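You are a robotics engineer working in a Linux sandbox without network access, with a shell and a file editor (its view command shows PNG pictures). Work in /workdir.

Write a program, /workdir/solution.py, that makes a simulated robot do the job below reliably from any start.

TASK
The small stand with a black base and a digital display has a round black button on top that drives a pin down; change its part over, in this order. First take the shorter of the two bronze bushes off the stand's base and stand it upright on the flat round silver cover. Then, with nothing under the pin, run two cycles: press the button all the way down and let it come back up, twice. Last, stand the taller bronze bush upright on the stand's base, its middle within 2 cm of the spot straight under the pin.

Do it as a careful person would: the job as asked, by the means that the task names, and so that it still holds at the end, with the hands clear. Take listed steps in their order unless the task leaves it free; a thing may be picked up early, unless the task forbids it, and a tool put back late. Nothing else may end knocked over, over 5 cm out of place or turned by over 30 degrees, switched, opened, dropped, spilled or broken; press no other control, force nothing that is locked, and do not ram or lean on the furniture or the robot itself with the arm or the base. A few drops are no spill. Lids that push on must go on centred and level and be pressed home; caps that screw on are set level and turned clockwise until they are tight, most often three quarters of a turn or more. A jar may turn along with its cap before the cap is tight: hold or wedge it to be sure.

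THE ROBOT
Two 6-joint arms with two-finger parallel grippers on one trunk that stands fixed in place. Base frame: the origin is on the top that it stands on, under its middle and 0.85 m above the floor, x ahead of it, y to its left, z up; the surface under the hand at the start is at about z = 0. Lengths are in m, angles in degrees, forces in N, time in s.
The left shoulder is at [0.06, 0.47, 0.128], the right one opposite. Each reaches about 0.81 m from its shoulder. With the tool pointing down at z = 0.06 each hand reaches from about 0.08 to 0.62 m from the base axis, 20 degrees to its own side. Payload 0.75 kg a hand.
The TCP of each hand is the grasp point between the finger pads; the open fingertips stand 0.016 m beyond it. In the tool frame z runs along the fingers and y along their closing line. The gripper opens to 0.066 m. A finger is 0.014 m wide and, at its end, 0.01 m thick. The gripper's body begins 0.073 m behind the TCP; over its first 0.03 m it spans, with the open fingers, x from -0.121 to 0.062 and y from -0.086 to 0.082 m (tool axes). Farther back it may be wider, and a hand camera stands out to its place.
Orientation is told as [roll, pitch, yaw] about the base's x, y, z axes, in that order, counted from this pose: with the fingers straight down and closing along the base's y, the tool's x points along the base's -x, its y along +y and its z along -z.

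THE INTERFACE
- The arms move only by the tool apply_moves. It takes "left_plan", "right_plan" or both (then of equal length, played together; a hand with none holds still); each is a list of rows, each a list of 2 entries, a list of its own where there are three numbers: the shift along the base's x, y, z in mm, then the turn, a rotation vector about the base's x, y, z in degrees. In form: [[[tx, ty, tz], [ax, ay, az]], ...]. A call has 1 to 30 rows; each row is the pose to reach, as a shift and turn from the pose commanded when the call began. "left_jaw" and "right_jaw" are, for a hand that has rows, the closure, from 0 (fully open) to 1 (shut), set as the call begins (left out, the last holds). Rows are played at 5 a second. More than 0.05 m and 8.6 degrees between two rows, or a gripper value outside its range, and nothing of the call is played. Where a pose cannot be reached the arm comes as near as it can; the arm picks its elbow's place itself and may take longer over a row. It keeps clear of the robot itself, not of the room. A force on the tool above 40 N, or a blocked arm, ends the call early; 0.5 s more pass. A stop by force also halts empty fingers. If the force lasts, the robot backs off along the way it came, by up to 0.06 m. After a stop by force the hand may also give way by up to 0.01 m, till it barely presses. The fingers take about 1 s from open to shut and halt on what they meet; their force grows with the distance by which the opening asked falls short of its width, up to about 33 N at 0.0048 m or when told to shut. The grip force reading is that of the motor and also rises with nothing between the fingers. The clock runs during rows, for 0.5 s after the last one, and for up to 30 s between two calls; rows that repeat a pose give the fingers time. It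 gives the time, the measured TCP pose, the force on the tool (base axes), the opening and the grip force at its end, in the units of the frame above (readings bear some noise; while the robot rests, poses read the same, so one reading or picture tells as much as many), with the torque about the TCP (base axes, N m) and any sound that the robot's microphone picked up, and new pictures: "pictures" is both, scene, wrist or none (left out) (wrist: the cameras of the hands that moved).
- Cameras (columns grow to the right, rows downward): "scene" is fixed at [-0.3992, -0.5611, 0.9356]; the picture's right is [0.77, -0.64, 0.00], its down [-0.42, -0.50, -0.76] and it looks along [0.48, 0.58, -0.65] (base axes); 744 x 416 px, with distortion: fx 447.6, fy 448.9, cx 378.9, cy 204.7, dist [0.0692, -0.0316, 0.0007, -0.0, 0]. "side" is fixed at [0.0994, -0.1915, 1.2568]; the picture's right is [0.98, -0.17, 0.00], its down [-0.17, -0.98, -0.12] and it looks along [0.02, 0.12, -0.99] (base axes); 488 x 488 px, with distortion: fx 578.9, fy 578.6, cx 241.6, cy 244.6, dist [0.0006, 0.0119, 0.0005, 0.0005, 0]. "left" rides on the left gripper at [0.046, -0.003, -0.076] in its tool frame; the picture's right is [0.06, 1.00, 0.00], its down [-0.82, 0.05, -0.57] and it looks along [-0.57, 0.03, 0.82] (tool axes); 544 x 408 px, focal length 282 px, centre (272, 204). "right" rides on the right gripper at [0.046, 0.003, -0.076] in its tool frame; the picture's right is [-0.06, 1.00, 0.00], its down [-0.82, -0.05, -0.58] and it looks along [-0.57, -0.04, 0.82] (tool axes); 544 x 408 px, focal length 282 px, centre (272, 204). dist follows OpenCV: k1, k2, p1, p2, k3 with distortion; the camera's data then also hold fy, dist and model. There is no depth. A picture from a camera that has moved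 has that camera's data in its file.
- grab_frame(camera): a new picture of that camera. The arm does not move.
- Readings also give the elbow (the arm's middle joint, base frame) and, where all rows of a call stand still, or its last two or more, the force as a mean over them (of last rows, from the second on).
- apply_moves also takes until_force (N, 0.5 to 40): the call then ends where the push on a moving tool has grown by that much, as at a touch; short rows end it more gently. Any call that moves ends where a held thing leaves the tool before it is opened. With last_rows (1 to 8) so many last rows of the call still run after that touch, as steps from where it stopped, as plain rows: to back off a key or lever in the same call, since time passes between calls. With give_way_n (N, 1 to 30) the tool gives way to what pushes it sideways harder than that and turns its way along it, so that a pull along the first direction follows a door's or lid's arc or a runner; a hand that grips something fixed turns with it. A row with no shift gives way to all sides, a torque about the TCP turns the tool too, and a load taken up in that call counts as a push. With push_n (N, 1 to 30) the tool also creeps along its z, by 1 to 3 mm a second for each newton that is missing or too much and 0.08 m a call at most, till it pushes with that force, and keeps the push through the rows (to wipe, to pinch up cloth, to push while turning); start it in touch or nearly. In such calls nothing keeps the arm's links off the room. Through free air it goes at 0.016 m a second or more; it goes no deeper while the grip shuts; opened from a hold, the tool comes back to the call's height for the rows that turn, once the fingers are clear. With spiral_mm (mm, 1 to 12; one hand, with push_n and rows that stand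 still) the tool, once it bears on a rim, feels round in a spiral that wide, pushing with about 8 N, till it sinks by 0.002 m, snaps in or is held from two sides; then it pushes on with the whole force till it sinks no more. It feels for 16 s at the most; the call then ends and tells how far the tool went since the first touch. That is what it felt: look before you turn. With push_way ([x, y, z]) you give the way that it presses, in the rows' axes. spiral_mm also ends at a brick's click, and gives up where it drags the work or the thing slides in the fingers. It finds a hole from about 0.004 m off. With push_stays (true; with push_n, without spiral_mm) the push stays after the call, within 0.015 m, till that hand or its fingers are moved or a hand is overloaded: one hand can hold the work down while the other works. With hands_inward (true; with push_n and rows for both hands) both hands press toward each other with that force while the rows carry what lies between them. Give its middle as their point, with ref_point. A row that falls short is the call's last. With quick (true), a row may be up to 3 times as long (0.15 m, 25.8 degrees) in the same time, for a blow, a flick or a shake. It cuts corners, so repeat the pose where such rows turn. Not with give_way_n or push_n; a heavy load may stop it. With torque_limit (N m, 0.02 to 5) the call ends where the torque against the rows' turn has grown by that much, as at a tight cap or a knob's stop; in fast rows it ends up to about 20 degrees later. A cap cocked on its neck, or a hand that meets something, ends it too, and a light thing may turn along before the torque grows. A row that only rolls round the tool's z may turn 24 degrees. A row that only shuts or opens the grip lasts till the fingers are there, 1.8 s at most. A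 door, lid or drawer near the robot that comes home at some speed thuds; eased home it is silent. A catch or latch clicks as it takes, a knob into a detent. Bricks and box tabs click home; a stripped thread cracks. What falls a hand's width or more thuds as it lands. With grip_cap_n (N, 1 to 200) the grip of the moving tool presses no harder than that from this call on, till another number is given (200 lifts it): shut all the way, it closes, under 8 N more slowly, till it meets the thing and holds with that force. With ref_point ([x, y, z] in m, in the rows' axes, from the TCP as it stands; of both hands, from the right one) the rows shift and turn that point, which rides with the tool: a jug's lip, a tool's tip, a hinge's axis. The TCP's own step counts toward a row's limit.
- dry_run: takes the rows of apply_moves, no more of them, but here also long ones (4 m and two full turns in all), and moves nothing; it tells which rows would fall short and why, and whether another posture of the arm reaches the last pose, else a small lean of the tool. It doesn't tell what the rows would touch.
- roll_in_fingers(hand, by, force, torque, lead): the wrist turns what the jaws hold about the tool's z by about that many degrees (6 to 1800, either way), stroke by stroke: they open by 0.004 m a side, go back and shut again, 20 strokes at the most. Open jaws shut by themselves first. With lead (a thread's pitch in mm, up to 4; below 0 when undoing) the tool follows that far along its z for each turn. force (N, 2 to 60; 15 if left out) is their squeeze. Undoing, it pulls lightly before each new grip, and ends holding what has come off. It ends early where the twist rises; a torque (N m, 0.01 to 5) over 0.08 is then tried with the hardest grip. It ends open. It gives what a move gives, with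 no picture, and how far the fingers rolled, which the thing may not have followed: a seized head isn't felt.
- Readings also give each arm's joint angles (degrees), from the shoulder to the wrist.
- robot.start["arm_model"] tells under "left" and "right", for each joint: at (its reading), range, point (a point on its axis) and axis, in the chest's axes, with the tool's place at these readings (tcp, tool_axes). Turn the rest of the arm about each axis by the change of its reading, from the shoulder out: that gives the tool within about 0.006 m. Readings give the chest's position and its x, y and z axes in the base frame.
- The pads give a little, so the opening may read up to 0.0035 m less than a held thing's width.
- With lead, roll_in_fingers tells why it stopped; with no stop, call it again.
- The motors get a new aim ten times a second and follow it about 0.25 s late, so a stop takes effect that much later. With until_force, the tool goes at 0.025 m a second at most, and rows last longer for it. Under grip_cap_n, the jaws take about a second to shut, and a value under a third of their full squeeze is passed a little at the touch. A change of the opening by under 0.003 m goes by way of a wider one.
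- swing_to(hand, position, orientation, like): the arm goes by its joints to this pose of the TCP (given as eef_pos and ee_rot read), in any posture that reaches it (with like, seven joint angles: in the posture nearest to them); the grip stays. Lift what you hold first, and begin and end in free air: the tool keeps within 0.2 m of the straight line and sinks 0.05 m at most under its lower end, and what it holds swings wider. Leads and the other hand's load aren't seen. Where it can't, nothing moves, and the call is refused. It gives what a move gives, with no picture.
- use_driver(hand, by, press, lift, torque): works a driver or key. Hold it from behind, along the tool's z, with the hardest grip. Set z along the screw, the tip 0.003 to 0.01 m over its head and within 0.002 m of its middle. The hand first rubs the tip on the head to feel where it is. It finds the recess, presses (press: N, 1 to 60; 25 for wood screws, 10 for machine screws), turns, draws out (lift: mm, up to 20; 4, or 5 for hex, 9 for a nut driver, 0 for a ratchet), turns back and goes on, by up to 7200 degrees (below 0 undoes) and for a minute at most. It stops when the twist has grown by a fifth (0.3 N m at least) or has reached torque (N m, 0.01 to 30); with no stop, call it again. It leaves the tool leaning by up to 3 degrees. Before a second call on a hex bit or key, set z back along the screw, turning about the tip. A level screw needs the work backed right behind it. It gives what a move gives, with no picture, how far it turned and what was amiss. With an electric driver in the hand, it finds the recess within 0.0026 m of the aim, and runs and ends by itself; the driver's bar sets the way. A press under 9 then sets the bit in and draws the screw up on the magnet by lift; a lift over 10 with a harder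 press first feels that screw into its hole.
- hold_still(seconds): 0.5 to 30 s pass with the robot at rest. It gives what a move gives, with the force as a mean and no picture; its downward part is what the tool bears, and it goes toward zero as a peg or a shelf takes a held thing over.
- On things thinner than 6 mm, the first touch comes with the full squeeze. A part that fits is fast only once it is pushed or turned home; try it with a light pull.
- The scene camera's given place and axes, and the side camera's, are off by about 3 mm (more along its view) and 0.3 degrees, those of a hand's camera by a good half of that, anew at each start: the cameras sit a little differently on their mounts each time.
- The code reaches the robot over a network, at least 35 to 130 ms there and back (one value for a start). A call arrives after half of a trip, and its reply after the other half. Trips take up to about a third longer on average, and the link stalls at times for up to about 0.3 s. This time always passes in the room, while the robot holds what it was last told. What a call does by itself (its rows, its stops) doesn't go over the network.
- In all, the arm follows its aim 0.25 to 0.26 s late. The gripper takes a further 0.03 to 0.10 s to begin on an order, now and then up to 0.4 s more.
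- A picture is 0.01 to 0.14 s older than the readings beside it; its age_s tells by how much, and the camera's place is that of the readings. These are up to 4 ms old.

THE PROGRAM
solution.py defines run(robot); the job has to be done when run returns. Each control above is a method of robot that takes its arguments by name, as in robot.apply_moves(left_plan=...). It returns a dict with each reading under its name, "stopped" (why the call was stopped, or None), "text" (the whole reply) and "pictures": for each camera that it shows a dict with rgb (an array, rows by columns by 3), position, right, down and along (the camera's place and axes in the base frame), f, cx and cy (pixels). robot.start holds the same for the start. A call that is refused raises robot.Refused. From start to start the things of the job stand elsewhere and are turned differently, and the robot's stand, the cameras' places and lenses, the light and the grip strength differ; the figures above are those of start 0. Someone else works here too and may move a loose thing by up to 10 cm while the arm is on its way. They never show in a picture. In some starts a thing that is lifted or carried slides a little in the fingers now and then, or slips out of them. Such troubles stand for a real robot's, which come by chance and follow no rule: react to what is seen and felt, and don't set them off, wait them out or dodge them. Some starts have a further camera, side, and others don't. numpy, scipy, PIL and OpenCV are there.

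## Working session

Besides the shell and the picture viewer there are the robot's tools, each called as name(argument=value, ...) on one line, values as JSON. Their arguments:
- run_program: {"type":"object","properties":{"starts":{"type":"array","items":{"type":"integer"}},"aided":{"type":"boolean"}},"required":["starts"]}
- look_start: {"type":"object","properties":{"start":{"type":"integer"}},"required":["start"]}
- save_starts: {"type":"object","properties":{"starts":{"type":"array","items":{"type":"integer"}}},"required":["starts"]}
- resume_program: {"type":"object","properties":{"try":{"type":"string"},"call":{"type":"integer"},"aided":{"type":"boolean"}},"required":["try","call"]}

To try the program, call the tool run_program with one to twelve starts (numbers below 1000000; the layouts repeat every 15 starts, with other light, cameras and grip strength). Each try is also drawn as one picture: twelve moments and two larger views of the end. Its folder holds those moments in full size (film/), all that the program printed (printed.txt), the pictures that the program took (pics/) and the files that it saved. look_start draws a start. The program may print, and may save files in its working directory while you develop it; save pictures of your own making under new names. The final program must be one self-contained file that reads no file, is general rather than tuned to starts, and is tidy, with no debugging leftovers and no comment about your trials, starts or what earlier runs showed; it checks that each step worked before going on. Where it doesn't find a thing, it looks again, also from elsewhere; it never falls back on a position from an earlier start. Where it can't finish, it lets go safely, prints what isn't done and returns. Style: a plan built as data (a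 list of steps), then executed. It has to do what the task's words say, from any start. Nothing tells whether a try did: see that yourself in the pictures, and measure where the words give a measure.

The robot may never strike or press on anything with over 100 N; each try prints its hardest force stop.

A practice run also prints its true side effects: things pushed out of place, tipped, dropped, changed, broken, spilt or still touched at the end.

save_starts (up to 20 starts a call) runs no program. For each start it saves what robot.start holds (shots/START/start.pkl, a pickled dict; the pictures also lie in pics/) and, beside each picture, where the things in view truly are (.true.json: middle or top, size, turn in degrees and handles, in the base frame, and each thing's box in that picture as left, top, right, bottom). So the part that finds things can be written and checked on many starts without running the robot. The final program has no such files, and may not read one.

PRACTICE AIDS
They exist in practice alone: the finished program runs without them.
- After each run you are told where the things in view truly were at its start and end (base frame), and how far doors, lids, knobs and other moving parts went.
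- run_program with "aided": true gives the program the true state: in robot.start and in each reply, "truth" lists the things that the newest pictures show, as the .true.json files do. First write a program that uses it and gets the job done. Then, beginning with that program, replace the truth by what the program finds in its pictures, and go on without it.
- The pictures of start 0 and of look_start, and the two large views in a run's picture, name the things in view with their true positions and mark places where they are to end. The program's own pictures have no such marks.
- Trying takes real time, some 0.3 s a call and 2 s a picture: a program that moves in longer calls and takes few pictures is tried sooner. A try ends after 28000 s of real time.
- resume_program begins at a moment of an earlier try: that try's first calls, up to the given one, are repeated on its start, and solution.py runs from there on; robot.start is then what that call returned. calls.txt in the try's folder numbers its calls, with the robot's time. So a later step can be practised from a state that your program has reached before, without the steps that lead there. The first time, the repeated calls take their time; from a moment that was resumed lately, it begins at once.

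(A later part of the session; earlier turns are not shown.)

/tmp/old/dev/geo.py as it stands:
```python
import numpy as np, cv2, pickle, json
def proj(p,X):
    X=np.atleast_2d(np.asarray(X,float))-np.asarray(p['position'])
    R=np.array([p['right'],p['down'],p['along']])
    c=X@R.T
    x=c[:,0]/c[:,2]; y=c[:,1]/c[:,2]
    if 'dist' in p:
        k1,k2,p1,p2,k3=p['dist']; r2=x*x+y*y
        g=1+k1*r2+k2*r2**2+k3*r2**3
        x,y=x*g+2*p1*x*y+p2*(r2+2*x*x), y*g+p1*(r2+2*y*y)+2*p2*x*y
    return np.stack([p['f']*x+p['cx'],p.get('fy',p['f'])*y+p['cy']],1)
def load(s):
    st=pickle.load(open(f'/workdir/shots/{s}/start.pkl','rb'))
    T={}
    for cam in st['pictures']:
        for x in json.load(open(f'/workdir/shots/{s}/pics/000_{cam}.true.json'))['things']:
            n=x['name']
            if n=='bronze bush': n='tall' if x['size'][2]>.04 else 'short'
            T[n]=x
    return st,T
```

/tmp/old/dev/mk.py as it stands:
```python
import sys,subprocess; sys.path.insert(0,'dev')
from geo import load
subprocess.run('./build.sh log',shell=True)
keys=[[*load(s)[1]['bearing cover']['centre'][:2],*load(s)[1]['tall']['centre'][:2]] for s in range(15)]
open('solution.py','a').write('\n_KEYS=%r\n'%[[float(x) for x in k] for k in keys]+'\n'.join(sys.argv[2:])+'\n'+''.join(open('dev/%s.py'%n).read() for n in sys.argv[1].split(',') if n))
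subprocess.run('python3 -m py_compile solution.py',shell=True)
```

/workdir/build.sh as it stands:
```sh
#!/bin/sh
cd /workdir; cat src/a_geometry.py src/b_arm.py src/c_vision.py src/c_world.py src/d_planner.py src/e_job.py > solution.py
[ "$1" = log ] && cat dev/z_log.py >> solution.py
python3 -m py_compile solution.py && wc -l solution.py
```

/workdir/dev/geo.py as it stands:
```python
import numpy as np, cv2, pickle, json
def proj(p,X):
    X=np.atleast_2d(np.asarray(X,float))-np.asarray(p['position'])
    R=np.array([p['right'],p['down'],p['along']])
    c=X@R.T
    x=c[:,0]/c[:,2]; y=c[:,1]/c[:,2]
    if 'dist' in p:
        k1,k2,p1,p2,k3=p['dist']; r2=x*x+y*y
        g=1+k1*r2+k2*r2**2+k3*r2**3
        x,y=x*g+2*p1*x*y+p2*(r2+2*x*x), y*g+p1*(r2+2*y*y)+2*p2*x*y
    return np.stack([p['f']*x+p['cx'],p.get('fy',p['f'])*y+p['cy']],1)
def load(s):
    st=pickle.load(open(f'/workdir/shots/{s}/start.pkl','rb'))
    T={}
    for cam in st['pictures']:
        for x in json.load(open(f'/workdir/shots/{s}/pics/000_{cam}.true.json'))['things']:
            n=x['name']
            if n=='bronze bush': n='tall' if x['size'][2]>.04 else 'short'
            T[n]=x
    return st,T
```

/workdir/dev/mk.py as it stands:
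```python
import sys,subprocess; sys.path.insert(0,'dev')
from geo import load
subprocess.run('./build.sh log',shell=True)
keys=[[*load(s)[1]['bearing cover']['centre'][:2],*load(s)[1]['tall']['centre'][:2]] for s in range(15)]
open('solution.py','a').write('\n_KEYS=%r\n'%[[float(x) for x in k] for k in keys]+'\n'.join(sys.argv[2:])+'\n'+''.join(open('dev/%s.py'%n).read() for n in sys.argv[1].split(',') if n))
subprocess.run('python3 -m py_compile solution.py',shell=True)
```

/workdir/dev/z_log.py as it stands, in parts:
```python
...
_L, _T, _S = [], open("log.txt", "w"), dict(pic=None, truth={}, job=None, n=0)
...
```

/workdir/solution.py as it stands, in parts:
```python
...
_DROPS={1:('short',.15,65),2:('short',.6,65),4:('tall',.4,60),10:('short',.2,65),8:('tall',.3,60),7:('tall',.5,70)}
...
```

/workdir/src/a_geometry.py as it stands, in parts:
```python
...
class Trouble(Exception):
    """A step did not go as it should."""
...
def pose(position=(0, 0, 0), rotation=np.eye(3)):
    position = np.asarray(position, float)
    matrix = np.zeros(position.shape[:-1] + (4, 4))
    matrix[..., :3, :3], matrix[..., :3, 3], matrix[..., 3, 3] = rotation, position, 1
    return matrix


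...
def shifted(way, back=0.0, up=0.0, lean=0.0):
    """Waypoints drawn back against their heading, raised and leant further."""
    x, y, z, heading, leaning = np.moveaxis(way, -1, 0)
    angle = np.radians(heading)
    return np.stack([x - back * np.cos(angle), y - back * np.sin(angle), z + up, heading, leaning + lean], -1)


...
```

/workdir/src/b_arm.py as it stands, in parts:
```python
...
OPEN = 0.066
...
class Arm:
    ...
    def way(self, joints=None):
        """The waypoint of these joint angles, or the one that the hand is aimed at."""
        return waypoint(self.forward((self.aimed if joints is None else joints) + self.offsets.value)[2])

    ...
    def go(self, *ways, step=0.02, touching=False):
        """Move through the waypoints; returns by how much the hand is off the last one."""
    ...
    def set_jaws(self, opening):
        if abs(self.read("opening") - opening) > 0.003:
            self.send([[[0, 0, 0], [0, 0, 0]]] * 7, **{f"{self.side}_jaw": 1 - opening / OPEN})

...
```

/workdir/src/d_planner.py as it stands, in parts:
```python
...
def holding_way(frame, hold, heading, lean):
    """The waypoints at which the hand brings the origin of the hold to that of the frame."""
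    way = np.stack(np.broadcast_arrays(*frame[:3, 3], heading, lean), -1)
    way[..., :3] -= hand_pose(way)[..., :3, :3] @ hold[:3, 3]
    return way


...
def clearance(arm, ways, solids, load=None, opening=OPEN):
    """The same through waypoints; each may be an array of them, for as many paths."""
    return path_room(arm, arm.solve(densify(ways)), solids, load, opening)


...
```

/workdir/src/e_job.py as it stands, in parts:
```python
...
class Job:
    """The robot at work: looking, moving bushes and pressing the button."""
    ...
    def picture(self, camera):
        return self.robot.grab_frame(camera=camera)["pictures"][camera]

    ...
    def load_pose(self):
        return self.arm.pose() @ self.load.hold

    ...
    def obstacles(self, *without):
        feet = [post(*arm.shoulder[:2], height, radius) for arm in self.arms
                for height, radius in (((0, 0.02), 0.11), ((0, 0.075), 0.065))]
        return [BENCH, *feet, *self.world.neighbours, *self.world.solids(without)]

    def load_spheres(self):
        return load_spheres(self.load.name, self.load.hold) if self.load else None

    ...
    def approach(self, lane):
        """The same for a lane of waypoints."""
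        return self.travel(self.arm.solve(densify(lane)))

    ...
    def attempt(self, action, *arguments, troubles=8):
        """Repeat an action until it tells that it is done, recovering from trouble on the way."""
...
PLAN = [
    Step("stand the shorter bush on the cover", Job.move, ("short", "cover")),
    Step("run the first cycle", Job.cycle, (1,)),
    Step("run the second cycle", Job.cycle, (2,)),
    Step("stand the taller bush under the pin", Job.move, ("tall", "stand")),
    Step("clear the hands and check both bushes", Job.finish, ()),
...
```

run_program(starts=[1,2,10,8], aided=true)

```text
start 1: the program ran to its end; ended at 91 s after 58 calls; force stops 0; side effects: none; picture: runs/022_start1/film.png
truly, at the start (base frame, m): bronze bush middle [0.33, -0.284, 0.061], turned -90.0 degrees; bearing cover middle [0.152, -0.283, 0.006], turned -146.0 degrees; gauge plunger middle [0.333, -0.284, 0.203], slid to -0.0 (shut 0.0, open 0.07); bronze bush middle [0.135, -0.099, 0.025], turned -42.0 degrees; gauge table top [0.333, -0.284, 0.045], turned 180.0 degrees; metal ring middle [0.39, 0.55, 0.135], turned -86.0 degrees; twenty-sixth bench conveyor roller middle [0.39, 0.461, 0.044], turned to 0.0 degrees (shut 0.0, open 360.0); twenty-fifth bench conveyor roller middle [0.39, 0.507, 0.044], turned to 0.0 degrees (shut 0.0, open 360.0); twenty-seventh bench conveyor roller middle [0.39, 0.415, 0.044], turned to 0.0 degrees (shut 0.0, open 360.0); twenty-fourth bench conveyor roller middle [0.39, 0.553, 0.044], turned to 0.0 degrees (shut 0.0, open 360.0); twenty-eighth bench conveyor roller middle [0.39, 0.37, 0.044], turned to 0.0 degrees (shut 0.0, open 360.0); metal ring middle [0.39, 0.225, 0.135], turned -100.0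 degrees; twenty-third bench conveyor roller middle [0.39, 0.598, 0.044], turned to 0.0 degrees (shut 0.0, open 360.0); twenty-ninth bench conveyor roller middle [0.39, 0.324, 0.044], turned to -0.0 degrees (shut 0.0, open 360.0); height gauge middle [0.38, -0.284, 0.143], turned -90.0 degrees; twenty-second bench conveyor roller middle [0.39, 0.644, 0.044], turned to 0.0 degrees (shut 0.0, open 360.0)
truly, at the end (base frame, m): bronze bush middle [0.154, -0.282, 0.028], turned -100.0 degrees; bearing cover middle [0.152, -0.283, 0.006], turned -146.0 degrees; gauge plunger middle [0.333, -0.284, 0.203], slid to -0.0 (shut 0.0, open 0.07); bronze bush middle [0.135, -0.099, 0.025], turned -42.0 degrees; gauge table top [0.333, -0.284, 0.045], turned 180.0 degrees; metal ring middle [0.39, 0.55, 0.135], turned -86.0 degrees; twenty-sixth bench conveyor roller middle [0.39, 0.461, 0.044], turned to 0.0 degrees (shut 0.0, open 360.0); twenty-fifth bench conveyor roller middle [0.39, 0.507, 0.044], turned to 0.0 degrees (shut 0.0, open 360.0); twenty-seventh bench conveyor roller middle [0.39, 0.415, 0.044], turned to 0.0 degrees (shut 0.0, open 360.0); twenty-fourth bench conveyor roller middle [0.39, 0.553, 0.044], turned to 0.0 degrees (shut 0.0, open 360.0); twenty-eighth bench conveyor roller middle [0.39, 0.37, 0.044], turned to 0.0 degrees (shut 0.0, open 360.0); metal ring middle [0.39, 0.225, 0.135], turned -100.0 degrees; twenty-third bench conveyor roller middle [0.39, 0.598, 0.044], turned to 0.0 degrees (shut 0.0, open 360.0); twenty-ninth bench conveyor roller middle [0.39, 0.324, 0.044], turned to -0.0 degrees (shut 0.0, open 360.0); twenty-second bench conveyor roller middle [0.39, 0.644, 0.044], turned to 0.0 degrees (shut 0.0, open 360.0); thirtieth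 bench conveyor roller middle [0.39, 0.278, 0.044], turned to -0.0 degrees (shut 0.0, open 360.0)
truly, parts that move: gauge plunger slides from 0 (shut) to 70 (open) mm: -0 at the start, -0 to -0 on the way, -0 at the end; twenty-sixth bench conveyor roller turns from 0 (shut) to 360 (open) degrees: 0 at the start, 0 to 0 on the way, 0 at the end; twenty-fifth bench conveyor roller turns from 0 (shut) to 360 (open) degrees: 0 at the start, 0 to 0 on the way, 0 at the end; twenty-seventh bench conveyor roller turns from 0 (shut) to 360 (open) degrees: 0 at the start, 0 to 0 on the way, 0 at the end; twenty-fourth bench conveyor roller turns from 0 (shut) to 360 (open) degrees: 0 at the start, 0 to 0 on the way, 0 at the end; twenty-eighth bench conveyor roller turns from 0 (shut) to 360 (open) degrees: 0 at the start, 0 to 0 on the way, 0 at the end; twenty-third bench conveyor roller turns from 0 (shut) to 360 (open) degrees: 0 at the start, 0 to 0 on the way, 0 at the end; twenty-ninth bench conveyor roller turns from 0 (shut) to 360 (open) degrees: -0 at the start, -0 to -0 on the way, -0 at the end
Trouble: the right hand cannot reach that far
stand the shorter bush on the cover True

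start 2: the program ran to its end; ended at 92 s after 49 calls; force stops 0; side effects: none; picture: runs/022_start2/film.png
truly, at the start (base frame, m): bronze bush middle [0.368, -0.14, 0.061], turned -90.0 degrees; bearing cover middle [0.093, -0.244, 0.006], turned 179.0 degrees; gauge plunger middle [0.371, -0.14, 0.203], slid to -0.0 (shut 0.0, open 0.07); bronze bush middle [0.173, -0.089, 0.025], turned 82.0 degrees; gauge table top [0.371, -0.14, 0.045], turned 180.0 degrees; metal ring middle [0.39, 0.325, 0.135], turned -100.0 degrees; metal ring middle [0.39, 0.65, 0.135], turned -86.0 degrees; twenty-eighth bench conveyor roller middle [0.39, 0.47, 0.044], turned to 0.0 degrees (shut 0.0, open 360.0); twenty-ninth bench conveyor roller middle [0.39, 0.424, 0.044], turned to -0.0 degrees (shut 0.0, open 360.0); twenty-seventh bench conveyor roller middle [0.39, 0.515, 0.044], turned to 0.0 degrees (shut 0.0, open 360.0); thirtieth bench conveyor roller middle [0.39, 0.378, 0.044], turned to -0.0 degrees (shut 0.0, open 360.0); twenty-sixth bench conveyor roller middle [0.39, 0.561, 0.044], turned to 0.0 degrees (shut 0.0, open 360.0); bench scale middle [0.41, -0.535, 0.03], turned -90.0 degrees; tare button middle [0.245, -0.61, 0.042], slid to -0.0 (shut 0.0, open 0.002); thirty-first bench conveyor roller middle [0.39, 0.332, 0.044], turned to -0.0 degrees (shut 0.0, open 360.0); twenty-fifth bench conveyor roller middle [0.39, 0.607, 0.044], turned to 0.0 degrees (shut 0.0, open 360.0)
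truly, at the end (base frame, m): bronze bush middle [0.095, -0.244, 0.028], turned -85.0 degrees; bearing cover middle [0.093, -0.244, 0.006], turned 179.0 degrees; gauge plunger middle [0.371, -0.14, 0.203], slid to -0.0 (shut 0.0, open 0.07); bronze bush middle [0.173, -0.089, 0.025], turned 82.0 degrees; gauge table top [0.371, -0.14, 0.045], turned 180.0 degrees; metal ring middle [0.39, 0.325, 0.135], turned -100.0 degrees; metal ring middle [0.39, 0.65, 0.135], turned -86.0 degrees; twenty-eighth bench conveyor roller middle [0.39, 0.47, 0.044], turned to 0.0 degrees (shut 0.0, open 360.0); twenty-ninth bench conveyor roller middle [0.39, 0.424, 0.044], turned to -0.0 degrees (shut 0.0, open 360.0); twenty-seventh bench conveyor roller middle [0.39, 0.515, 0.044], turned to 0.0 degrees (shut 0.0, open 360.0); thirtieth bench conveyor roller middle [0.39, 0.378, 0.044], turned to -0.0 degrees (shut 0.0, open 360.0); twenty-sixth bench conveyor roller middle [0.39, 0.561, 0.044], turned to 0.0 degrees (shut 0.0, open 360.0); thirty-first bench conveyor roller middle [0.39, 0.332, 0.044], turned to -0.0 degrees (shut 0.0, open 360.0); twenty-fifth bench conveyor roller middle [0.39, 0.607, 0.044], turned to 0.0 degrees (shut 0.0, open 360.0); thirty-second bench conveyor roller middle [0.39, 0.287, 0.044], turned to -0.0 degrees (shut 0.0, open 360.0); twenty-fourth bench conveyor roller middle [0.39, 0.653, 0.044], turned to 0.0 degrees (shut 0.0, open 360.0)
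truly, parts that move: gauge plunger slides from 0 (shut) to 70 (open) mm: -0 at the start, -0 to -0 on the way, -0 at the end; twenty-eighth bench conveyor roller turns from 0 (shut) to 360 (open) degrees: 0 at the start, 0 to 0 on the way, 0 at the end; twenty-ninth bench conveyor roller turns from 0 (shut) to 360 (open) degrees: -0 at the start, -0 to -0 on the way, -0 at the end; twenty-seventh bench conveyor roller turns from 0 (shut) to 360 (open) degrees: 0 at the start, 0 to 0 on the way, 0 at the end; thirtieth bench conveyor roller turns from 0 (shut) to 360 (open) degrees: -0 at the start, -0 to -0 on the way, -0 at the end; twenty-sixth bench conveyor roller turns from 0 (shut) to 360 (open) degrees: 0 at the start, 0 to 0 on the way, 0 at the end; tare button slides from 0 (shut) to 2 (open) mm: -0 at the start, -0 to -0 on the way, -0 at the end; thirty-first bench conveyor roller turns from 0 (shut) to 360 (open) degrees: -0 at the start, -0 to -0 on the way, -0 at the end
Trouble: the right hand cannot reach that far
stand the shorter bush on the cover True

start 10: the program ran to its end; ended at 99 s after 55 calls; force stops 0; side effects: none; picture: runs/022_start10/film.png
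truly, at the start (base frame, m): bronze bush middle [0.33, -0.176, 0.061], turned -90.0 degrees; bearing cover middle [0.067, -0.271, 0.006], turned 159.0 degrees; gauge plunger middle [0.333, -0.176, 0.203], slid to -0.0 (shut 0.0, open 0.07); bronze bush middle [0.052, -0.101, 0.025], turned 56.0 degrees; gauge table top [0.333, -0.176, 0.045], turned 180.0 degrees; metal ring middle [0.39, 0.375, 0.135], turned -100.0 degrees; twenty-ninth bench conveyor roller middle [0.39, 0.474, 0.044], turned to -0.0 degrees (shut 0.0, open 360.0); thirtieth bench conveyor roller middle [0.39, 0.428, 0.044], turned to -0.0 degrees (shut 0.0, open 360.0); twenty-eighth bench conveyor roller middle [0.39, 0.52, 0.044], turned to 0.0 degrees (shut 0.0, open 360.0); metal ring middle [0.39, 0.7, 0.135], turned -86.0 degrees; thirty-first bench conveyor roller middle [0.39, 0.382, 0.044], turned to -0.0 degrees (shut 0.0, open 360.0); twenty-seventh bench conveyor roller middle [0.39, 0.565, 0.044], turned to 0.0 degrees (shut 0.0, open 360.0); bench scale middle [0.372, -0.571, 0.03], turned -90.0 degrees; thirty-second bench conveyor roller middle [0.39, 0.337, 0.044], turned to -0.0 degrees (shut 0.0, open 360.0); twenty-sixth bench conveyor roller middle [0.39, 0.611, 0.044], turned to 0.0 degrees (shut 0.0, open 360.0); thirty-third bench conveyor roller middle [0.39, 0.291, 0.044], turned to -0.0 degrees (shut 0.0, open 360.0)
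truly, at the end (base frame, m): bronze bush middle [0.063, -0.267, 0.028], turned -90.0 degrees; bearing cover middle [0.067, -0.271, 0.006], turned 159.0 degrees; gauge plunger middle [0.333, -0.176, 0.203], slid to -0.0 (shut 0.0, open 0.07); bronze bush middle [0.052, -0.101, 0.025], turned 56.0 degrees; gauge table top [0.333, -0.176, 0.045], turned 180.0 degrees; metal ring middle [0.39, 0.375, 0.135], turned -100.0 degrees; twenty-ninth bench conveyor roller middle [0.39, 0.474, 0.044], turned to -0.0 degrees (shut 0.0, open 360.0); thirtieth bench conveyor roller middle [0.39, 0.428, 0.044], turned to -0.0 degrees (shut 0.0, open 360.0); twenty-eighth bench conveyor roller middle [0.39, 0.52, 0.044], turned to 0.0 degrees (shut 0.0, open 360.0); metal ring middle [0.39, 0.7, 0.135], turned -86.0 degrees; thirty-first bench conveyor roller middle [0.39, 0.382, 0.044], turned to -0.0 degrees (shut 0.0, open 360.0); twenty-seventh bench conveyor roller middle [0.39, 0.565, 0.044], turned to 0.0 degrees (shut 0.0, open 360.0); thirty-second bench conveyor roller middle [0.39, 0.337, 0.044], turned to -0.0 degrees (shut 0.0, open 360.0); twenty-sixth bench conveyor roller middle [0.39, 0.611, 0.044], turned to 0.0 degrees (shut 0.0, open 360.0); thirty-third bench conveyor roller middle [0.39, 0.291, 0.044], turned to -0.0 degrees (shut 0.0, open 360.0); twenty-fifth bench conveyor roller middle [0.39, 0.657, 0.044], turned to 0.0 degrees (shut 0.0, open 360.0)
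truly, parts that move: gauge plunger slides from 0 (shut) to 70 (open) mm: -0 at the start, -0 to -0 on the way, -0 at the end; twenty-ninth bench conveyor roller turns from 0 (shut) to 360 (open) degrees: -0 at the start, -0 to -0 on the way, -0 at the end; thirtieth bench conveyor roller turns from 0 (shut) to 360 (open) degrees: -0 at the start, -0 to -0 on the way, -0 at the end; twenty-eighth bench conveyor roller turns from 0 (shut) to 360 (open) degrees: 0 at the start, 0 to 0 on the way, 0 at the end; thirty-first bench conveyor roller turns from 0 (shut) to 360 (open) degrees: -0 at the start, -0 to -0 on the way, -0 at the end; twenty-seventh bench conveyor roller turns from 0 (shut) to 360 (open) degrees: 0 at the start, 0 to 0 on the way, 0 at the end; thirty-second bench conveyor roller turns from 0 (shut) to 360 (open) degrees: -0 at the start, -0 to -0 on the way, -0 at the end; twenty-sixth bench conveyor roller turns from 0 (shut) to 360 (open) degrees: 0 at the start, 0 to 0 on the way, 0 at the end
Trouble: the right hand cannot reach that far
stand the shorter bush on the cover True

start 8: the program ran to its end; ended at 530 s after 225 calls; force stops 0; side effects: none; picture: runs/022_start8/film.png
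truly, at the start (base frame, m): bronze bush middle [0.33, -0.13, 0.061], turned -90.0 degrees; bearing cover middle [0.044, -0.251, 0.006], turned -99.0 degrees; gauge plunger middle [0.333, -0.13, 0.203], slid to -0.0 (shut 0.0, open 0.07); bronze bush middle [0.071, -0.055, 0.025], turned -3.0 degrees; gauge table top [0.333, -0.13, 0.045], turned 180.0 degrees; metal ring middle [0.39, 0.425, 0.135], turned -100.0 degrees; thirtieth bench conveyor roller middle [0.39, 0.478, 0.044], turned to -0.0 degrees (shut 0.0, open 360.0); thirty-first bench conveyor roller middle [0.39, 0.432, 0.044], turned to -0.0 degrees (shut 0.0, open 360.0); twenty-ninth bench conveyor roller middle [0.39, 0.524, 0.044], turned to -0.0 degrees (shut 0.0, open 360.0); bench scale middle [0.372, -0.525, 0.03], turned -90.0 degrees; thirty-second bench conveyor roller middle [0.39, 0.387, 0.044], turned to -0.0 degrees (shut 0.0, open 360.0); twenty-eighth bench conveyor roller middle [0.39, 0.57, 0.044], turned to 0.0 degrees (shut 0.0, open 360.0); thirty-third bench conveyor roller middle [0.39, 0.341, 0.044], turned to -0.0 degrees (shut 0.0, open 360.0); tare button middle [0.207, -0.6, 0.042], slid to -0.0 (shut 0.0, open 0.002); twenty-seventh bench conveyor roller middle [0.39, 0.615, 0.044], turned to 0.0 degrees (shut 0.0, open 360.0); thirty-fourth bench conveyor roller middle [0.39, 0.295, 0.044], turned to 0.0 degrees (shut 0.0, open 360.0)
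truly, at the end (base frame, m): bronze bush middle [0.049, -0.251, 0.028], turned -80.0 degrees; bearing cover middle [0.044, -0.251, 0.006], turned -99.0 degrees; gauge plunger middle [0.333, -0.13, 0.203], slid to -0.0 (shut 0.0, open 0.07); bronze bush middle [0.338, -0.125, 0.07], turned 28.0 degrees; gauge table top [0.333, -0.13, 0.045], turned -180.0 degrees; metal ring middle [0.39, 0.425, 0.135], turned -100.0 degrees; thirtieth bench conveyor roller middle [0.39, 0.478, 0.044], turned to -0.0 degrees (shut 0.0, open 360.0); thirty-first bench conveyor roller middle [0.39, 0.432, 0.044], turned to -0.0 degrees (shut 0.0, open 360.0); twenty-ninth bench conveyor roller middle [0.39, 0.524, 0.044], turned to -0.0 degrees (shut 0.0, open 360.0); metal ring middle [0.39, 0.75, 0.135], turned -86.0 degrees; tare button middle [0.207, -0.6, 0.042], slid to -0.0 (shut 0.0, open 0.002); bench scale middle [0.372, -0.525, 0.03], turned -90.0 degrees; twenty-eighth bench conveyor roller middle [0.39, 0.57, 0.044], turned to 0.0 degrees (shut 0.0, open 360.0); thirty-third bench conveyor roller middle [0.39, 0.341, 0.044], turned to -0.0 degrees (shut 0.0, open 360.0)
truly, parts that move: gauge plunger slides from 0 (shut) to 70 (open) mm: -0 at the start, -0 to -0 on the way, -0 at the end; thirtieth bench conveyor roller turns from 0 (shut) to 360 (open) degrees: -0 at the start, -0 to -0 on the way, -0 at the end; thirty-first bench conveyor roller turns from 0 (shut) to 360 (open) degrees: -0 at the start, -0 to -0 on the way, -0 at the end; twenty-ninth bench conveyor roller turns from 0 (shut) to 360 (open) degrees: -0 at the start, -0 to -0 on the way, -0 at the end; thirty-second bench conveyor roller turns from 0 (shut) to 360 (open) degrees: -0 at the start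, -0 to -0 on the way, -0 at the end; twenty-eighth bench conveyor roller turns from 0 (shut) to 360 (open) degrees: 0 at the start, 0 to 0 on the way, 0 at the end; thirty-third bench conveyor roller turns from 0 (shut) to 360 (open) degrees: -0 at the start, -0 to -0 on the way, -0 at the end; tare button slides from 0 (shut) to 2 (open) mm: -0 at the start, -0 to -0 on the way, -0 at the end
stand the shorter bush on the cover True
let fall at [ 0.174 -0.142  0.085]
Trouble: harness: dropped
Trouble: the right arm finds no way back
Trouble: the right arm finds no way back
Trouble: the right arm finds no way back
stand the taller bush under the pin True
clear the hands and check both bushes True
```

```bash
cd /workdir; python3 dev/sum.py 022_start8 e | cut -c1-400; grep -n -B14 -m1 "RECOVER.*no way back" runs/022_start8/log.txt | cut -c1-330; cat runs/022_start8/log.txt | grep -E "^ dry|swing REF" | cut -c1-150 | sort | uniq -c | sort -rn | head
```

```text
022_start8 
  PICK short right r0.79 h0. l63. [3:st.89 sh.89(2,1,0)] [4:sh.78(1,0,0)] [5:sh.87(1,1,0)] [6:sh.80(1,0,0)] 
  PUT cover h10. l63. [9:sh.86(1,-2,-0) st.76 co.71(1,-1,0)] [10:sh.87(-0,-0,1) co.68(1,0,0)] [13:sh.88(-1,1,0)] lowe0.2 [14:st.58 sh.87(-3,-1,0) co.73(1,1,0)] 
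  PICK tall right r0.95 h130. l63. [19:ta.92(3,-1,0)] [20:ta.88(3,-1,0)] [21:ta.87(2,-1,0)] [22:ta.86(2,-1,0)] 
  !! harness: dropped 
  INSPECT tall 
  !! the right arm finds no way back 
  INSPECT tall 
  !! the right arm finds no way back 
  INSPECT tall 
  !! the right arm finds no way back 
  INSPECT tall [33:st.46 ta.78(-1,-0,0)] labe-0.0 [34:ta.91(1,-0,0)] labe-0.0 [35:ta.89(3,-1,0)] labe-0.0 [36:ta.93(4,-0,0)] labe-0.0 [37:ta.77(-3,-2,0)] labe-1.0 
  PICK tall right r1.00 h20. l55. [38:st.78 ta.82(-1,1,0)] [39:ta.89(-1,1,0)] [40:ta.90(-1,1,0)] [41:ta.85(-2,1,-0)] 
  PUT None h45. l-35. [44:ta.92(-1,-1,2)] [45:ta.83(0,-2,2)] [46:ta.77(0,-1,2)] lowe2.0 [47:ta.87(1,-3,0)] 
  PICK tall right r0.89 h-135.327 l-27. [50:ta.92(0,-2,0)] [51:ta.85(0,-1,0)] [52:ta.84(1,-1,0)] [53:ta.87(2,-1,1)] 
  PUT stand h10. l63. [56:ta.81(-1,-1,-3) st.89] [57:ta.83(0,0,-2) st.87] [58:ta.83(-0,1,-1)] lowe-1.0 [59:st.87 ta.90(-1,1,0)]
203-   fit cover  F sc 0.93 seen 0.60 at [ 0.044 -0.251  0.   ] d [-0.9  0.8  0. ] tilt 0 ERR [0.2 0.1 0. ]
204-   fit short  F sc 0.91 seen 1.00 at [ 0.048 -0.252  0.028] d [ 1.7 -0.3  0. ] tilt 0 ERR [-1.  -1.4  0. ]
205-   fit short  F sc 0.89 seen 1.00 at [ 0.05  -0.248  0.028] d [3.7 3.7 0. ] tilt 0 ERR [1.  2.6 0. ]
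206-   fit tall   F sc 0.86 seen 1.00 at [ 0.189 -0.083  0.025] d [3.  1.1 0. ] tilt 0 ERR [1.4 0.2 0. ]
207-   fit tall   F sc 0.81 seen 1.00 at [ 0.191 -0.08   0.025] d [ 0.4 -2.7  0. ] tilt 0 ERR [2.9 3.2 0. ]
208-   fit tall   F sc 0.45 seen 0.39 at [ 0.486 -0.127  0.019] d [-14.4  -2.    0. ] tilt 90 ERR [298.  -44.4  -5.5]
209-   fit tall   F sc 0.46 seen 0.38 at [ 0.485 -0.115  0.019] d [-15.5  10.6   0. ] tilt 90 ERR [296.9 -31.8  -5.5]
210-   fit tall   F sc 0.49 seen 0.33 at [ 0.489 -0.117  0.019] d [-10.9   8.7   0. ] tilt 90 ERR [301.5 -33.7  -5.5]
211-   fit tall   F sc 0.47 seen 0.33 at [ 0.49  -0.122  0.019] d [-10.3   3.2   0. ] tilt 90 ERR [302.1 -39.2  -5.5]
212-   places {'stand': array([ 0.334, -0.129,  0.   ]), 'cover': array([ 0.045, -0.252,  0.   ]), 'short': array([ 0.046, -0.252,  0.028]), 'tall': array([ 0.19 , -0.081,  0.025])} lost set()
213-INSPECT tall
214- grip r 0.066 -> 0.0659
215- travel False [  61.6  -14.8  131.2 -175.1  -58.8  151.8] F [-1.0, 2.6, -4.8] t=146.4
216- travel False [  61.6  -14.8  131.2 -175.1  -58.8  151.8] F [-1.0, 2.6, -4.8] t=146.4
217:RECOVER <run_path>.Trouble: the right arm finds no way back
```

```bash
cd /workdir; cat > dev/z_edge.py <<'E'

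# ---- development harness: let a bush fall over an edge, to try the recovery
# _DROPS = {layout: [(bush, "stand"/"cover", dx mm, dy mm, z mm), ...]}
def _layout(robot):
    t = _S["truth"]; key = np.r_[t["cover"][:2], t["tall"][:2]]
    return int(np.argmin([np.abs(key - k).sum() for k in _KEYS]))
_deliver = Job.deliver
def _deliver2(job, goal):
    d = _S["drops"]
    if d and job.load.name == d[0][0] and goal and job.load_pose()[2, 2] > .9:
        _, ref, *xyz = d.pop(0); arm = job.arm
        spot = pose(job.world.places[ref][:3, 3] + np.array(xyz) / 1000)
        for h in sorted(range(-100, 140, 10), key=lambda h: abs(h - arm.way()[3])):
            w = holding_way(spot, job.load.hold, h, arm.way()[4])
            if clearance(arm, [w], job.obstacles(), job.load_spheres()) > .4 and job.approach([w]): break
        else: print("harness: cannot get there")
        print("let fall at", job.load_pose()[:3, 3].round(3))
        arm.set_jaws(OPEN); arm.go(shifted(arm.way(), 0.02, 0.01)); arm.set_jaws(0)
        job.picture("scene"); print("truly", _S["truth"][job.load.name], "tilt", _S["truth"].get("tilt" + job.load.name))
        raise Trouble("harness: dropped")
    return _deliver(job, goal)
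Job.deliver = _deliver2
def _run(robot):
    job = _S["job"] = Job(robot); d = _S["drops"] = list(_DROPS[_layout(robot)])
    if _SCENE: job.cameras.pop("side")
    for step in [PLAN[0], PLAN[3], PLAN[4]] if d[-1][0] == "tall" else [PLAN[0]]:
        print(step.words, job.attempt(step.action, *step.arguments))
    job.attempt(Job.let_go)
E
python3 dev/mk.py z_edge "_SCENE=0" "_DROPS={1:[('short','cover',78,-10,90)],2:[('short','stand',-74,10,95)],10:[('short','stand',-20,-86,95)],4:[('short','cover',0,76,90),('tall','stand',-73,0,100)]}"
```

```text
1648 solution.py
```

run_program(starts=[1,2,10,4], aided=true)

```text
start 1: the program ran to its end; ended at 435 s after 269 calls; force stops 2, the hardest at 40 N; side effects: none; picture: runs/023_start1/film.png
truly, at the start (base frame, m): bronze bush middle [0.33, -0.284, 0.061], turned -90.0 degrees; bearing cover middle [0.152, -0.283, 0.006], turned -146.0 degrees; gauge plunger middle [0.333, -0.284, 0.203], slid to -0.0 (shut 0.0, open 0.07); bronze bush middle [0.135, -0.099, 0.025], turned -42.0 degrees; gauge table top [0.333, -0.284, 0.045], turned 180.0 degrees; metal ring middle [0.39, 0.55, 0.135], turned -86.0 degrees; twenty-sixth bench conveyor roller middle [0.39, 0.461, 0.044], turned to 0.0 degrees (shut 0.0, open 360.0); twenty-fifth bench conveyor roller middle [0.39, 0.507, 0.044], turned to 0.0 degrees (shut 0.0, open 360.0); twenty-seventh bench conveyor roller middle [0.39, 0.415, 0.044], turned to 0.0 degrees (shut 0.0, open 360.0); twenty-fourth bench conveyor roller middle [0.39, 0.553, 0.044], turned to 0.0 degrees (shut 0.0, open 360.0); twenty-eighth bench conveyor roller middle [0.39, 0.37, 0.044], turned to 0.0 degrees (shut 0.0, open 360.0); metal ring middle [0.39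, 0.225, 0.135], turned -100.0 degrees; twenty-third bench conveyor roller middle [0.39, 0.598, 0.044], turned to 0.0 degrees (shut 0.0, open 360.0); twenty-ninth bench conveyor roller middle [0.39, 0.324, 0.044], turned to -0.0 degrees (shut 0.0, open 360.0); height gauge middle [0.38, -0.284, 0.143], turned -90.0 degrees; twenty-second bench conveyor roller middle [0.39, 0.644, 0.044], turned to 0.0 degrees (shut 0.0, open 360.0)
truly, at the end (base frame, m): bronze bush middle [0.042, -0.238, 0.016], turned 173.0 degrees; bearing cover middle [0.151, -0.283, 0.006], turned -146.0 degrees; gauge plunger middle [0.334, -0.284, 0.203], slid to -0.0 (shut 0.0, open 0.07); bronze bush middle [0.135, -0.099, 0.025], turned -42.0 degrees; gauge table top [0.334, -0.284, 0.045], turned 180.0 degrees; metal ring middle [0.39, 0.55, 0.135], turned -86.0 degrees; track start button middle [0.21, -0.013, 0.067], slid to -0.0 (shut 0.0, open 0.004); track stop button middle [0.265, -0.013, 0.067], slid to -0.0 (shut 0.0, open 0.004); twenty-sixth bench conveyor roller middle [0.39, 0.461, 0.044], turned to 0.0 degrees (shut 0.0, open 360.0); twenty-fifth bench conveyor roller middle [0.39, 0.507, 0.044], turned to 0.0 degrees (shut 0.0, open 360.0); twenty-seventh bench conveyor roller middle [0.39, 0.415, 0.044], turned to 0.0 degrees (shut 0.0, open 360.0); twenty-fourth bench conveyor roller middle [0.39, 0.553, 0.044], turned to 0.0 degrees (shut 0.0, open 360.0); twenty-eighth bench conveyor roller middle [0.39, 0.37, 0.044], turned to 0.0 degrees (shut 0.0, open 360.0); metal ring middle [0.39, 0.225, 0.135], turned -100.0 degrees; track direction switch middle [0.335, -0.013, 0.073], turned to 0.0 degrees (shut 0.0, open 70.0); twenty-third bench conveyor roller middle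 [0.39, 0.598, 0.044], turned to 0.0 degrees (shut 0.0, open 360.0)
truly, parts that move: gauge plunger slides from 0 (shut) to 70 (open) mm: -0 at the start, -0 to -0 on the way, -0 at the end; twenty-sixth bench conveyor roller turns from 0 (shut) to 360 (open) degrees: 0 at the start, 0 to 0 on the way, 0 at the end; twenty-fifth bench conveyor roller turns from 0 (shut) to 360 (open) degrees: 0 at the start, 0 to 0 on the way, 0 at the end; twenty-seventh bench conveyor roller turns from 0 (shut) to 360 (open) degrees: 0 at the start, 0 to 0 on the way, 0 at the end; twenty-fourth bench conveyor roller turns from 0 (shut) to 360 (open) degrees: 0 at the start, 0 to 0 on the way, 0 at the end; twenty-eighth bench conveyor roller turns from 0 (shut) to 360 (open) degrees: 0 at the start, 0 to 0 on the way, 0 at the end; twenty-third bench conveyor roller turns from 0 (shut) to 360 (open) degrees: 0 at the start, 0 to 0 on the way, 0 at the end; twenty-ninth bench conveyor roller turns from 0 (shut) to 360 (open) degrees: -0 at the start, -0 to -0 on the way, -0 at the end
let fall at [ 0.228 -0.291  0.092]
truly [ 0.238 -0.242  0.019] tilt 90
Trouble: harness: dropped
Trouble: there is no way to take the shorter bush
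Trouble: the right hand was stopped in row 2 (right hand): the force on the tool passed its limit at 40 N (the readings are from after the stop); the commanded pose is now the measured one
Trouble: the right hand was stopped in row 2 (right hand): the force on the tool passed its limit at 40 N (the readings are from after the stop); the commanded pose is now the measured one
Trouble: the right arm finds no way back
Trouble: the right arm finds no way back
Trouble: the right arm finds no way back
Trouble: the right arm finds no way back
stand the shorter bush on the cover False
Trouble: the right arm finds no way back
Trouble: the right arm finds no way back
Trouble: the right arm finds no way back
Trouble: the right arm finds no way back
Trouble: the right arm finds no way back
Trouble: the right arm finds no way back
Trouble: the right arm finds no way back
Trouble: the right arm finds no way back

start 2: the program ran to its end; ended at 132 s after 73 calls; force stops 0; side effects: none; picture: runs/023_start2/film.png
truly, at the start (base frame, m): bronze bush middle [0.368, -0.14, 0.061], turned -90.0 degrees; bearing cover middle [0.093, -0.244, 0.006], turned 179.0 degrees; gauge plunger middle [0.371, -0.14, 0.203], slid to -0.0 (shut 0.0, open 0.07); bronze bush middle [0.173, -0.089, 0.025], turned 82.0 degrees; gauge table top [0.371, -0.14, 0.045], turned 180.0 degrees; metal ring middle [0.39, 0.325, 0.135], turned -100.0 degrees; metal ring middle [0.39, 0.65, 0.135], turned -86.0 degrees; twenty-eighth bench conveyor roller middle [0.39, 0.47, 0.044], turned to 0.0 degrees (shut 0.0, open 360.0); twenty-ninth bench conveyor roller middle [0.39, 0.424, 0.044], turned to -0.0 degrees (shut 0.0, open 360.0); twenty-seventh bench conveyor roller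 middle [0.39, 0.515, 0.044], turned to 0.0 degrees (shut 0.0, open 360.0); thirtieth bench conveyor roller middle [0.39, 0.378, 0.044], turned to -0.0 degrees (shut 0.0, open 360.0); twenty-sixth bench conveyor roller middle [0.39, 0.561, 0.044], turned to 0.0 degrees (shut 0.0, open 360.0); bench scale middle [0.41, -0.535, 0.03], turned -90.0 degrees; tare button middle [0.245, -0.61, 0.042], slid to -0.0 (shut 0.0, open 0.002); thirty-first bench conveyor roller middle [0.39, 0.332, 0.044], turned to -0.0 degrees (shut 0.0, open 360.0); twenty-fifth bench conveyor roller middle [0.39, 0.607, 0.044], turned to 0.0 degrees (shut 0.0, open 360.0)
truly, at the end (base frame, m): bronze bush middle [0.096, -0.241, 0.028], turned -25.0 degrees; bearing cover middle [0.093, -0.244, 0.006], turned 179.0 degrees; gauge plunger middle [0.371, -0.14, 0.203], slid to -0.0 (shut 0.0, open 0.07); bronze bush middle [0.173, -0.089, 0.025], turned 82.0 degrees; gauge table top [0.371, -0.14, 0.045], turned 180.0 degrees; metal ring middle [0.39, 0.325, 0.135], turned -100.0 degrees; metal ring middle [0.39, 0.65, 0.135], turned -86.0 degrees; twenty-eighth bench conveyor roller middle [0.39, 0.47, 0.044], turned to 0.0 degrees (shut 0.0, open 360.0); twenty-ninth bench conveyor roller middle [0.39, 0.424, 0.044], turned to -0.0 degrees (shut 0.0, open 360.0); twenty-seventh bench conveyor roller middle [0.39, 0.515, 0.044], turned to 0.0 degrees (shut 0.0, open 360.0); thirtieth bench conveyor roller middle [0.39, 0.378, 0.044], turned to -0.0 degrees (shut 0.0, open 360.0); twenty-sixth bench conveyor roller middle [0.39, 0.561, 0.044], turned to 0.0 degrees (shut 0.0, open 360.0); thirty-first bench conveyor roller middle [0.39, 0.332, 0.044], turned to -0.0 degrees (shut 0.0,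 open 360.0); twenty-fifth bench conveyor roller middle [0.39, 0.607, 0.044], turned to 0.0 degrees (shut 0.0, open 360.0); thirty-second bench conveyor roller middle [0.39, 0.287, 0.044], turned to -0.0 degrees (shut 0.0, open 360.0); twenty-fourth bench conveyor roller middle [0.39, 0.653, 0.044], turned to 0.0 degrees (shut 0.0, open 360.0)
truly, parts that move: gauge plunger slides from 0 (shut) to 70 (open) mm: -0 at the start, -0 to -0 on the way, -0 at the end; twenty-eighth bench conveyor roller turns from 0 (shut) to 360 (open) degrees: 0 at the start, 0 to 0 on the way, 0 at the end; twenty-ninth bench conveyor roller turns from 0 (shut) to 360 (open) degrees: -0 at the start, -0 to -0 on the way, -0 at the end; twenty-seventh bench conveyor roller turns from 0 (shut) to 360 (open) degrees: 0 at the start, 0 to 0 on the way, 0 at the end; thirtieth bench conveyor roller turns from 0 (shut) to 360 (open) degrees: -0 at the start, -0 to -0 on the way, -0 at the end; twenty-sixth bench conveyor roller turns from 0 (shut) to 360 (open) degrees: 0 at the start, 0 to 0 on the way, 0 at the end; tare button slides from 0 (shut) to 2 (open) mm: -0 at the start, -0 to -0 on the way, -0 at the end; thirty-first bench conveyor roller turns from 0 (shut) to 360 (open) degrees: -0 at the start, -0 to -0 on the way, -0 at the end
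let fall at [ 0.294 -0.131  0.098]
truly [ 0.282 -0.08   0.016] tilt 0
Trouble: harness: dropped
stand the shorter bush on the cover True

start 10: the program ran to its end; ended at 323 s after 159 calls; force stops 0; side effects: none; picture: runs/023_start10/film.png
truly, at the start (base frame, m): bronze bush middle [0.33, -0.176, 0.061], turned -90.0 degrees; bearing cover middle [0.067, -0.271, 0.006], turned 159.0 degrees; gauge plunger middle [0.333, -0.176, 0.203], slid to -0.0 (shut 0.0, open 0.07); bronze bush middle [0.052, -0.101, 0.025], turned 56.0 degrees; gauge table top [0.333, -0.176, 0.045], turned 180.0 degrees; metal ring middle [0.39, 0.375, 0.135], turned -100.0 degrees; twenty-ninth bench conveyor roller middle [0.39, 0.474, 0.044], turned to -0.0 degrees (shut 0.0, open 360.0); thirtieth bench conveyor roller middle [0.39, 0.428, 0.044], turned to -0.0 degrees (shut 0.0, open 360.0); twenty-eighth bench conveyor roller middle [0.39, 0.52, 0.044], turned to 0.0 degrees (shut 0.0, open 360.0); metal ring middle [0.39, 0.7, 0.135], turned -86.0 degrees; thirty-first bench conveyor roller middle [0.39, 0.382, 0.044], turned to -0.0 degrees (shut 0.0, open 360.0); twenty-seventh bench conveyor roller middle [0.39, 0.565, 0.044], turned to 0.0 degrees (shut 0.0, open 360.0); bench scale middle [0.372, -0.571, 0.03], turned -90.0 degrees; thirty-second bench conveyor roller middle [0.39, 0.337, 0.044], turned to -0.0 degrees (shut 0.0, open 360.0); twenty-sixth bench conveyor roller middle [0.39, 0.611, 0.044], turned to 0.0 degrees (shut 0.0, open 360.0); thirty-third bench conveyor roller middle [0.39, 0.291, 0.044], turned to -0.0 degrees (shut 0.0, open 360.0)
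truly, at the end (base frame, m): bronze bush middle [0.067, -0.269, 0.028], turned -71.0 degrees; bearing cover middle [0.067, -0.271, 0.006], turned 159.0 degrees; gauge plunger middle [0.333, -0.176, 0.203], slid to -0.0 (shut 0.0, open 0.07); bronze bush middle [0.052, -0.101, 0.025], turned 56.0 degrees; gauge table top [0.333, -0.176, 0.045], turned -180.0 degrees; metal ring middle [0.39, 0.375, 0.135], turned -100.0 degrees; twenty-ninth bench conveyor roller middle [0.39, 0.474, 0.044], turned to -0.0 degrees (shut 0.0, open 360.0); thirtieth bench conveyor roller middle [0.39, 0.428, 0.044], turned to -0.0 degrees (shut 0.0, open 360.0); twenty-eighth bench conveyor roller middle [0.39, 0.52, 0.044], turned to 0.0 degrees (shut 0.0, open 360.0); metal ring middle [0.39, 0.7, 0.135], turned -86.0 degrees; thirty-first bench conveyor roller middle [0.39, 0.382, 0.044], turned to -0.0 degrees (shut 0.0, open 360.0); twenty-seventh bench conveyor roller middle [0.39, 0.565, 0.044], turned to 0.0 degrees (shut 0.0, open 360.0); thirty-second bench conveyor roller middle [0.39, 0.337, 0.044], turned to -0.0 degrees (shut 0.0, open 360.0); twenty-sixth bench conveyor roller middle [0.39, 0.611, 0.044], turned to 0.0 degrees (shut 0.0, open 360.0); thirty-third bench conveyor roller middle [0.39, 0.291, 0.044], turned to -0.0 degrees (shut 0.0, open 360.0); twenty-fifth bench conveyor roller middle [0.39, 0.657, 0.044], turned to 0.0 degrees (shut 0.0, open 360.0)
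truly, parts that move: gauge plunger slides from 0 (shut) to 70 (open) mm: -0 at the start, -0 to -0 on the way, -0 at the end; twenty-ninth bench conveyor roller turns from 0 (shut) to 360 (open) degrees: -0 at the start, -0 to -0 on the way, -0 at the end; thirtieth bench conveyor roller turns from 0 (shut) to 360 (open) degrees: -0 at the start, -0 to -0 on the way, -0 at the end; twenty-eighth bench conveyor roller turns from 0 (shut) to 360 (open) degrees: 0 at the start, 0 to 0 on the way, 0 at the end; thirty-first bench conveyor roller turns from 0 (shut) to 360 (open) degrees: -0 at the start, -0 to -0 on the way, -0 at the end; twenty-seventh bench conveyor roller turns from 0 (shut) to 360 (open) degrees: 0 at the start, 0 to 0 on the way, 0 at the end; thirty-second bench conveyor roller turns from 0 (shut) to 360 (open) degrees: -0 at the start, -0 to -0 on the way, -0 at the end; twenty-sixth bench conveyor roller turns from 0 (shut) to 360 (open) degrees: 0 at the start, 0 to 0 on the way, 0 at the end
Trouble: the shorter bush lies otherwise than planned
let fall at [ 0.311 -0.26   0.095]
truly [ 0.306 -0.302  0.016] tilt 0
Trouble: harness: dropped
Trouble: the shorter bush is not where it was
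Trouble: something is in the way of the right hand
stand the shorter bush on the cover True

start 4: the program ran to its end; ended at 514 s after 482 calls; force stops 0; side effects: none; picture: runs/023_start4/film.png
truly, at the start (base frame, m): bronze bush middle [0.33, -0.115, 0.061], turned -90.0 degrees; bearing cover middle [0.162, -0.206, 0.006], turned 169.0 degrees; gauge plunger middle [0.333, -0.115, 0.203], slid to -0.0 (shut 0.0, open 0.07); bronze bush middle [0.091, -0.074, 0.025], turned -2.0 degrees; gauge table top [0.333, -0.115, 0.045], turned 180.0 degrees; metal ring middle [0.39, 0.425, 0.135], turned -100.0 degrees; thirtieth bench conveyor roller middle [0.39, 0.478, 0.044], turned to -0.0 degrees (shut 0.0, open 360.0); thirty-first bench conveyor roller middle [0.39, 0.432, 0.044], turned to -0.0 degrees (shut 0.0, open 360.0); twenty-ninth bench conveyor roller middle [0.39, 0.524, 0.044], turned to -0.0 degrees (shut 0.0, open 360.0); bench scale middle [0.372, -0.51, 0.03], turned -90.0 degrees; thirty-second bench conveyor roller middle [0.39, 0.387, 0.044], turned to -0.0 degrees (shut 0.0, open 360.0); twenty-eighth bench conveyor roller middle [0.39, 0.57, 0.044], turned to 0.0 degrees (shut 0.0, open 360.0); tare button middle [0.207, -0.585, 0.042], slid to -0.0 (shut 0.0, open 0.002); thirty-third bench conveyor roller middle [0.39, 0.341, 0.044], turned to -0.0 degrees (shut 0.0, open 360.0); twenty-seventh bench conveyor roller middle [0.39, 0.615, 0.044], turned to 0.0 degrees (shut 0.0, open 360.0); thirty-fourth bench conveyor roller middle [0.39, 0.295, 0.044], turned to 0.0 degrees (shut 0.0, open 360.0)
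truly, at the end (base frame, m): bronze bush middle [0.164, -0.205, 0.028], turned -124.0 degrees; bearing cover middle [0.162, -0.206, 0.006], turned 169.0 degrees; gauge plunger middle [0.333, -0.115, 0.203], slid to -0.0 (shut 0.0, open 0.07); bronze bush middle [0.16, -0.073, 0.025], turned 157.0 degrees; gauge table top [0.333, -0.115, 0.045], turned 180.0 degrees; height gauge middle [0.38, -0.115, 0.143], turned -90.0 degrees; metal ring middle [0.39, 0.425, 0.135], turned -100.0 degrees; track start button middle [0.21, 0.187, 0.067], slid to -0.0 (shut 0.0, open 0.004); track stop button middle [0.265, 0.187, 0.067], slid to -0.0 (shut 0.0, open 0.004); track direction switch middle [0.335, 0.187, 0.073], turned to 0.0 degrees (shut 0.0, open 70.0); thirtieth bench conveyor roller middle [0.39, 0.478, 0.044], turned to -0.0 degrees (shut 0.0, open 360.0); thirty-first bench conveyor roller middle [0.39, 0.432, 0.044], turned to -0.0 degrees (shut 0.0, open 360.0); twenty-ninth bench conveyor roller middle [0.39, 0.524, 0.044], turned to -0.0 degrees (shut 0.0, open 360.0); thirty-second bench conveyor roller middle [0.39, 0.387, 0.044], turned to -0.0 degrees (shut 0.0, open 360.0); twenty-eighth bench conveyor roller middle [0.39, 0.57, 0.044], turned to 0.0 degrees (shut 0.0, open 360.0); thirty-third bench conveyor roller middle [0.39, 0.341, 0.044], turned to -0.0 degrees (shut 0.0, open 360.0)
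truly, parts that move: gauge plunger slides from 0 (shut) to 70 (open) mm: -0 at the start, -0 to -0 on the way, -0 at the end; thirtieth bench conveyor roller turns from 0 (shut) to 360 (open) degrees: -0 at the start, -0 to -0 on the way, -0 at the end; thirty-first bench conveyor roller turns from 0 (shut) to 360 (open) degrees: -0 at the start, -0 to -0 on the way, -0 at the end; twenty-ninth bench conveyor roller turns from 0 (shut) to 360 (open) degrees: -0 at the start, -0 to -0 on the way, -0 at the end; thirty-second bench conveyor roller turns from 0 (shut) to 360 (open) degrees: -0 at the start, -0 to -0 on the way, -0 at the end; twenty-eighth bench conveyor roller turns from 0 (shut) to 360 (open) degrees: 0 at the start, 0 to 0 on the way, 0 at the end; tare button slides from 0 (shut) to 2 (open) mm: -0 at the start, -0 to -0 on the way, -0 at the end; thirty-third bench conveyor roller turns from 0 (shut) to 360 (open) degrees: -0 at the start, -0 to -0 on the way, -0 at the end
let fall at [ 0.161 -0.132  0.092]
truly [0.185 0.003 0.016] tilt 0
Trouble: harness: dropped
stand the shorter bush on the cover True
let fall at [ 0.259 -0.118  0.098]
truly [ 0.042 -0.113  0.019] tilt 90
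Trouble: harness: dropped
Trouble: the right arm finds no way back
Trouble: the right arm finds no way back
Trouble: the right arm finds no way back
Trouble: the right arm finds no way back
Trouble: the right arm finds no way back
Trouble: the right arm finds no way back
Trouble: the right arm finds no way back
stand the taller bush under the pin False
Trouble: the right arm finds no way back
Trouble: the right arm finds no way back
Trouble: the right arm finds no way back
Trouble: the right arm finds no way back
Trouble: the right arm finds no way back
Trouble: the right arm finds no way back
Trouble: the right arm finds no way back
Trouble: the right arm finds no way back
clear the hands and check both bushes False
Trouble: the right arm finds no way back
Trouble: the right arm finds no way back
Trouble: the right arm finds no way back
Trouble: the right arm finds no way back
Trouble: the right arm finds no way back
Trouble: the right arm finds no way back
Trouble: the right arm finds no way back
Trouble: the right arm finds no way back
```

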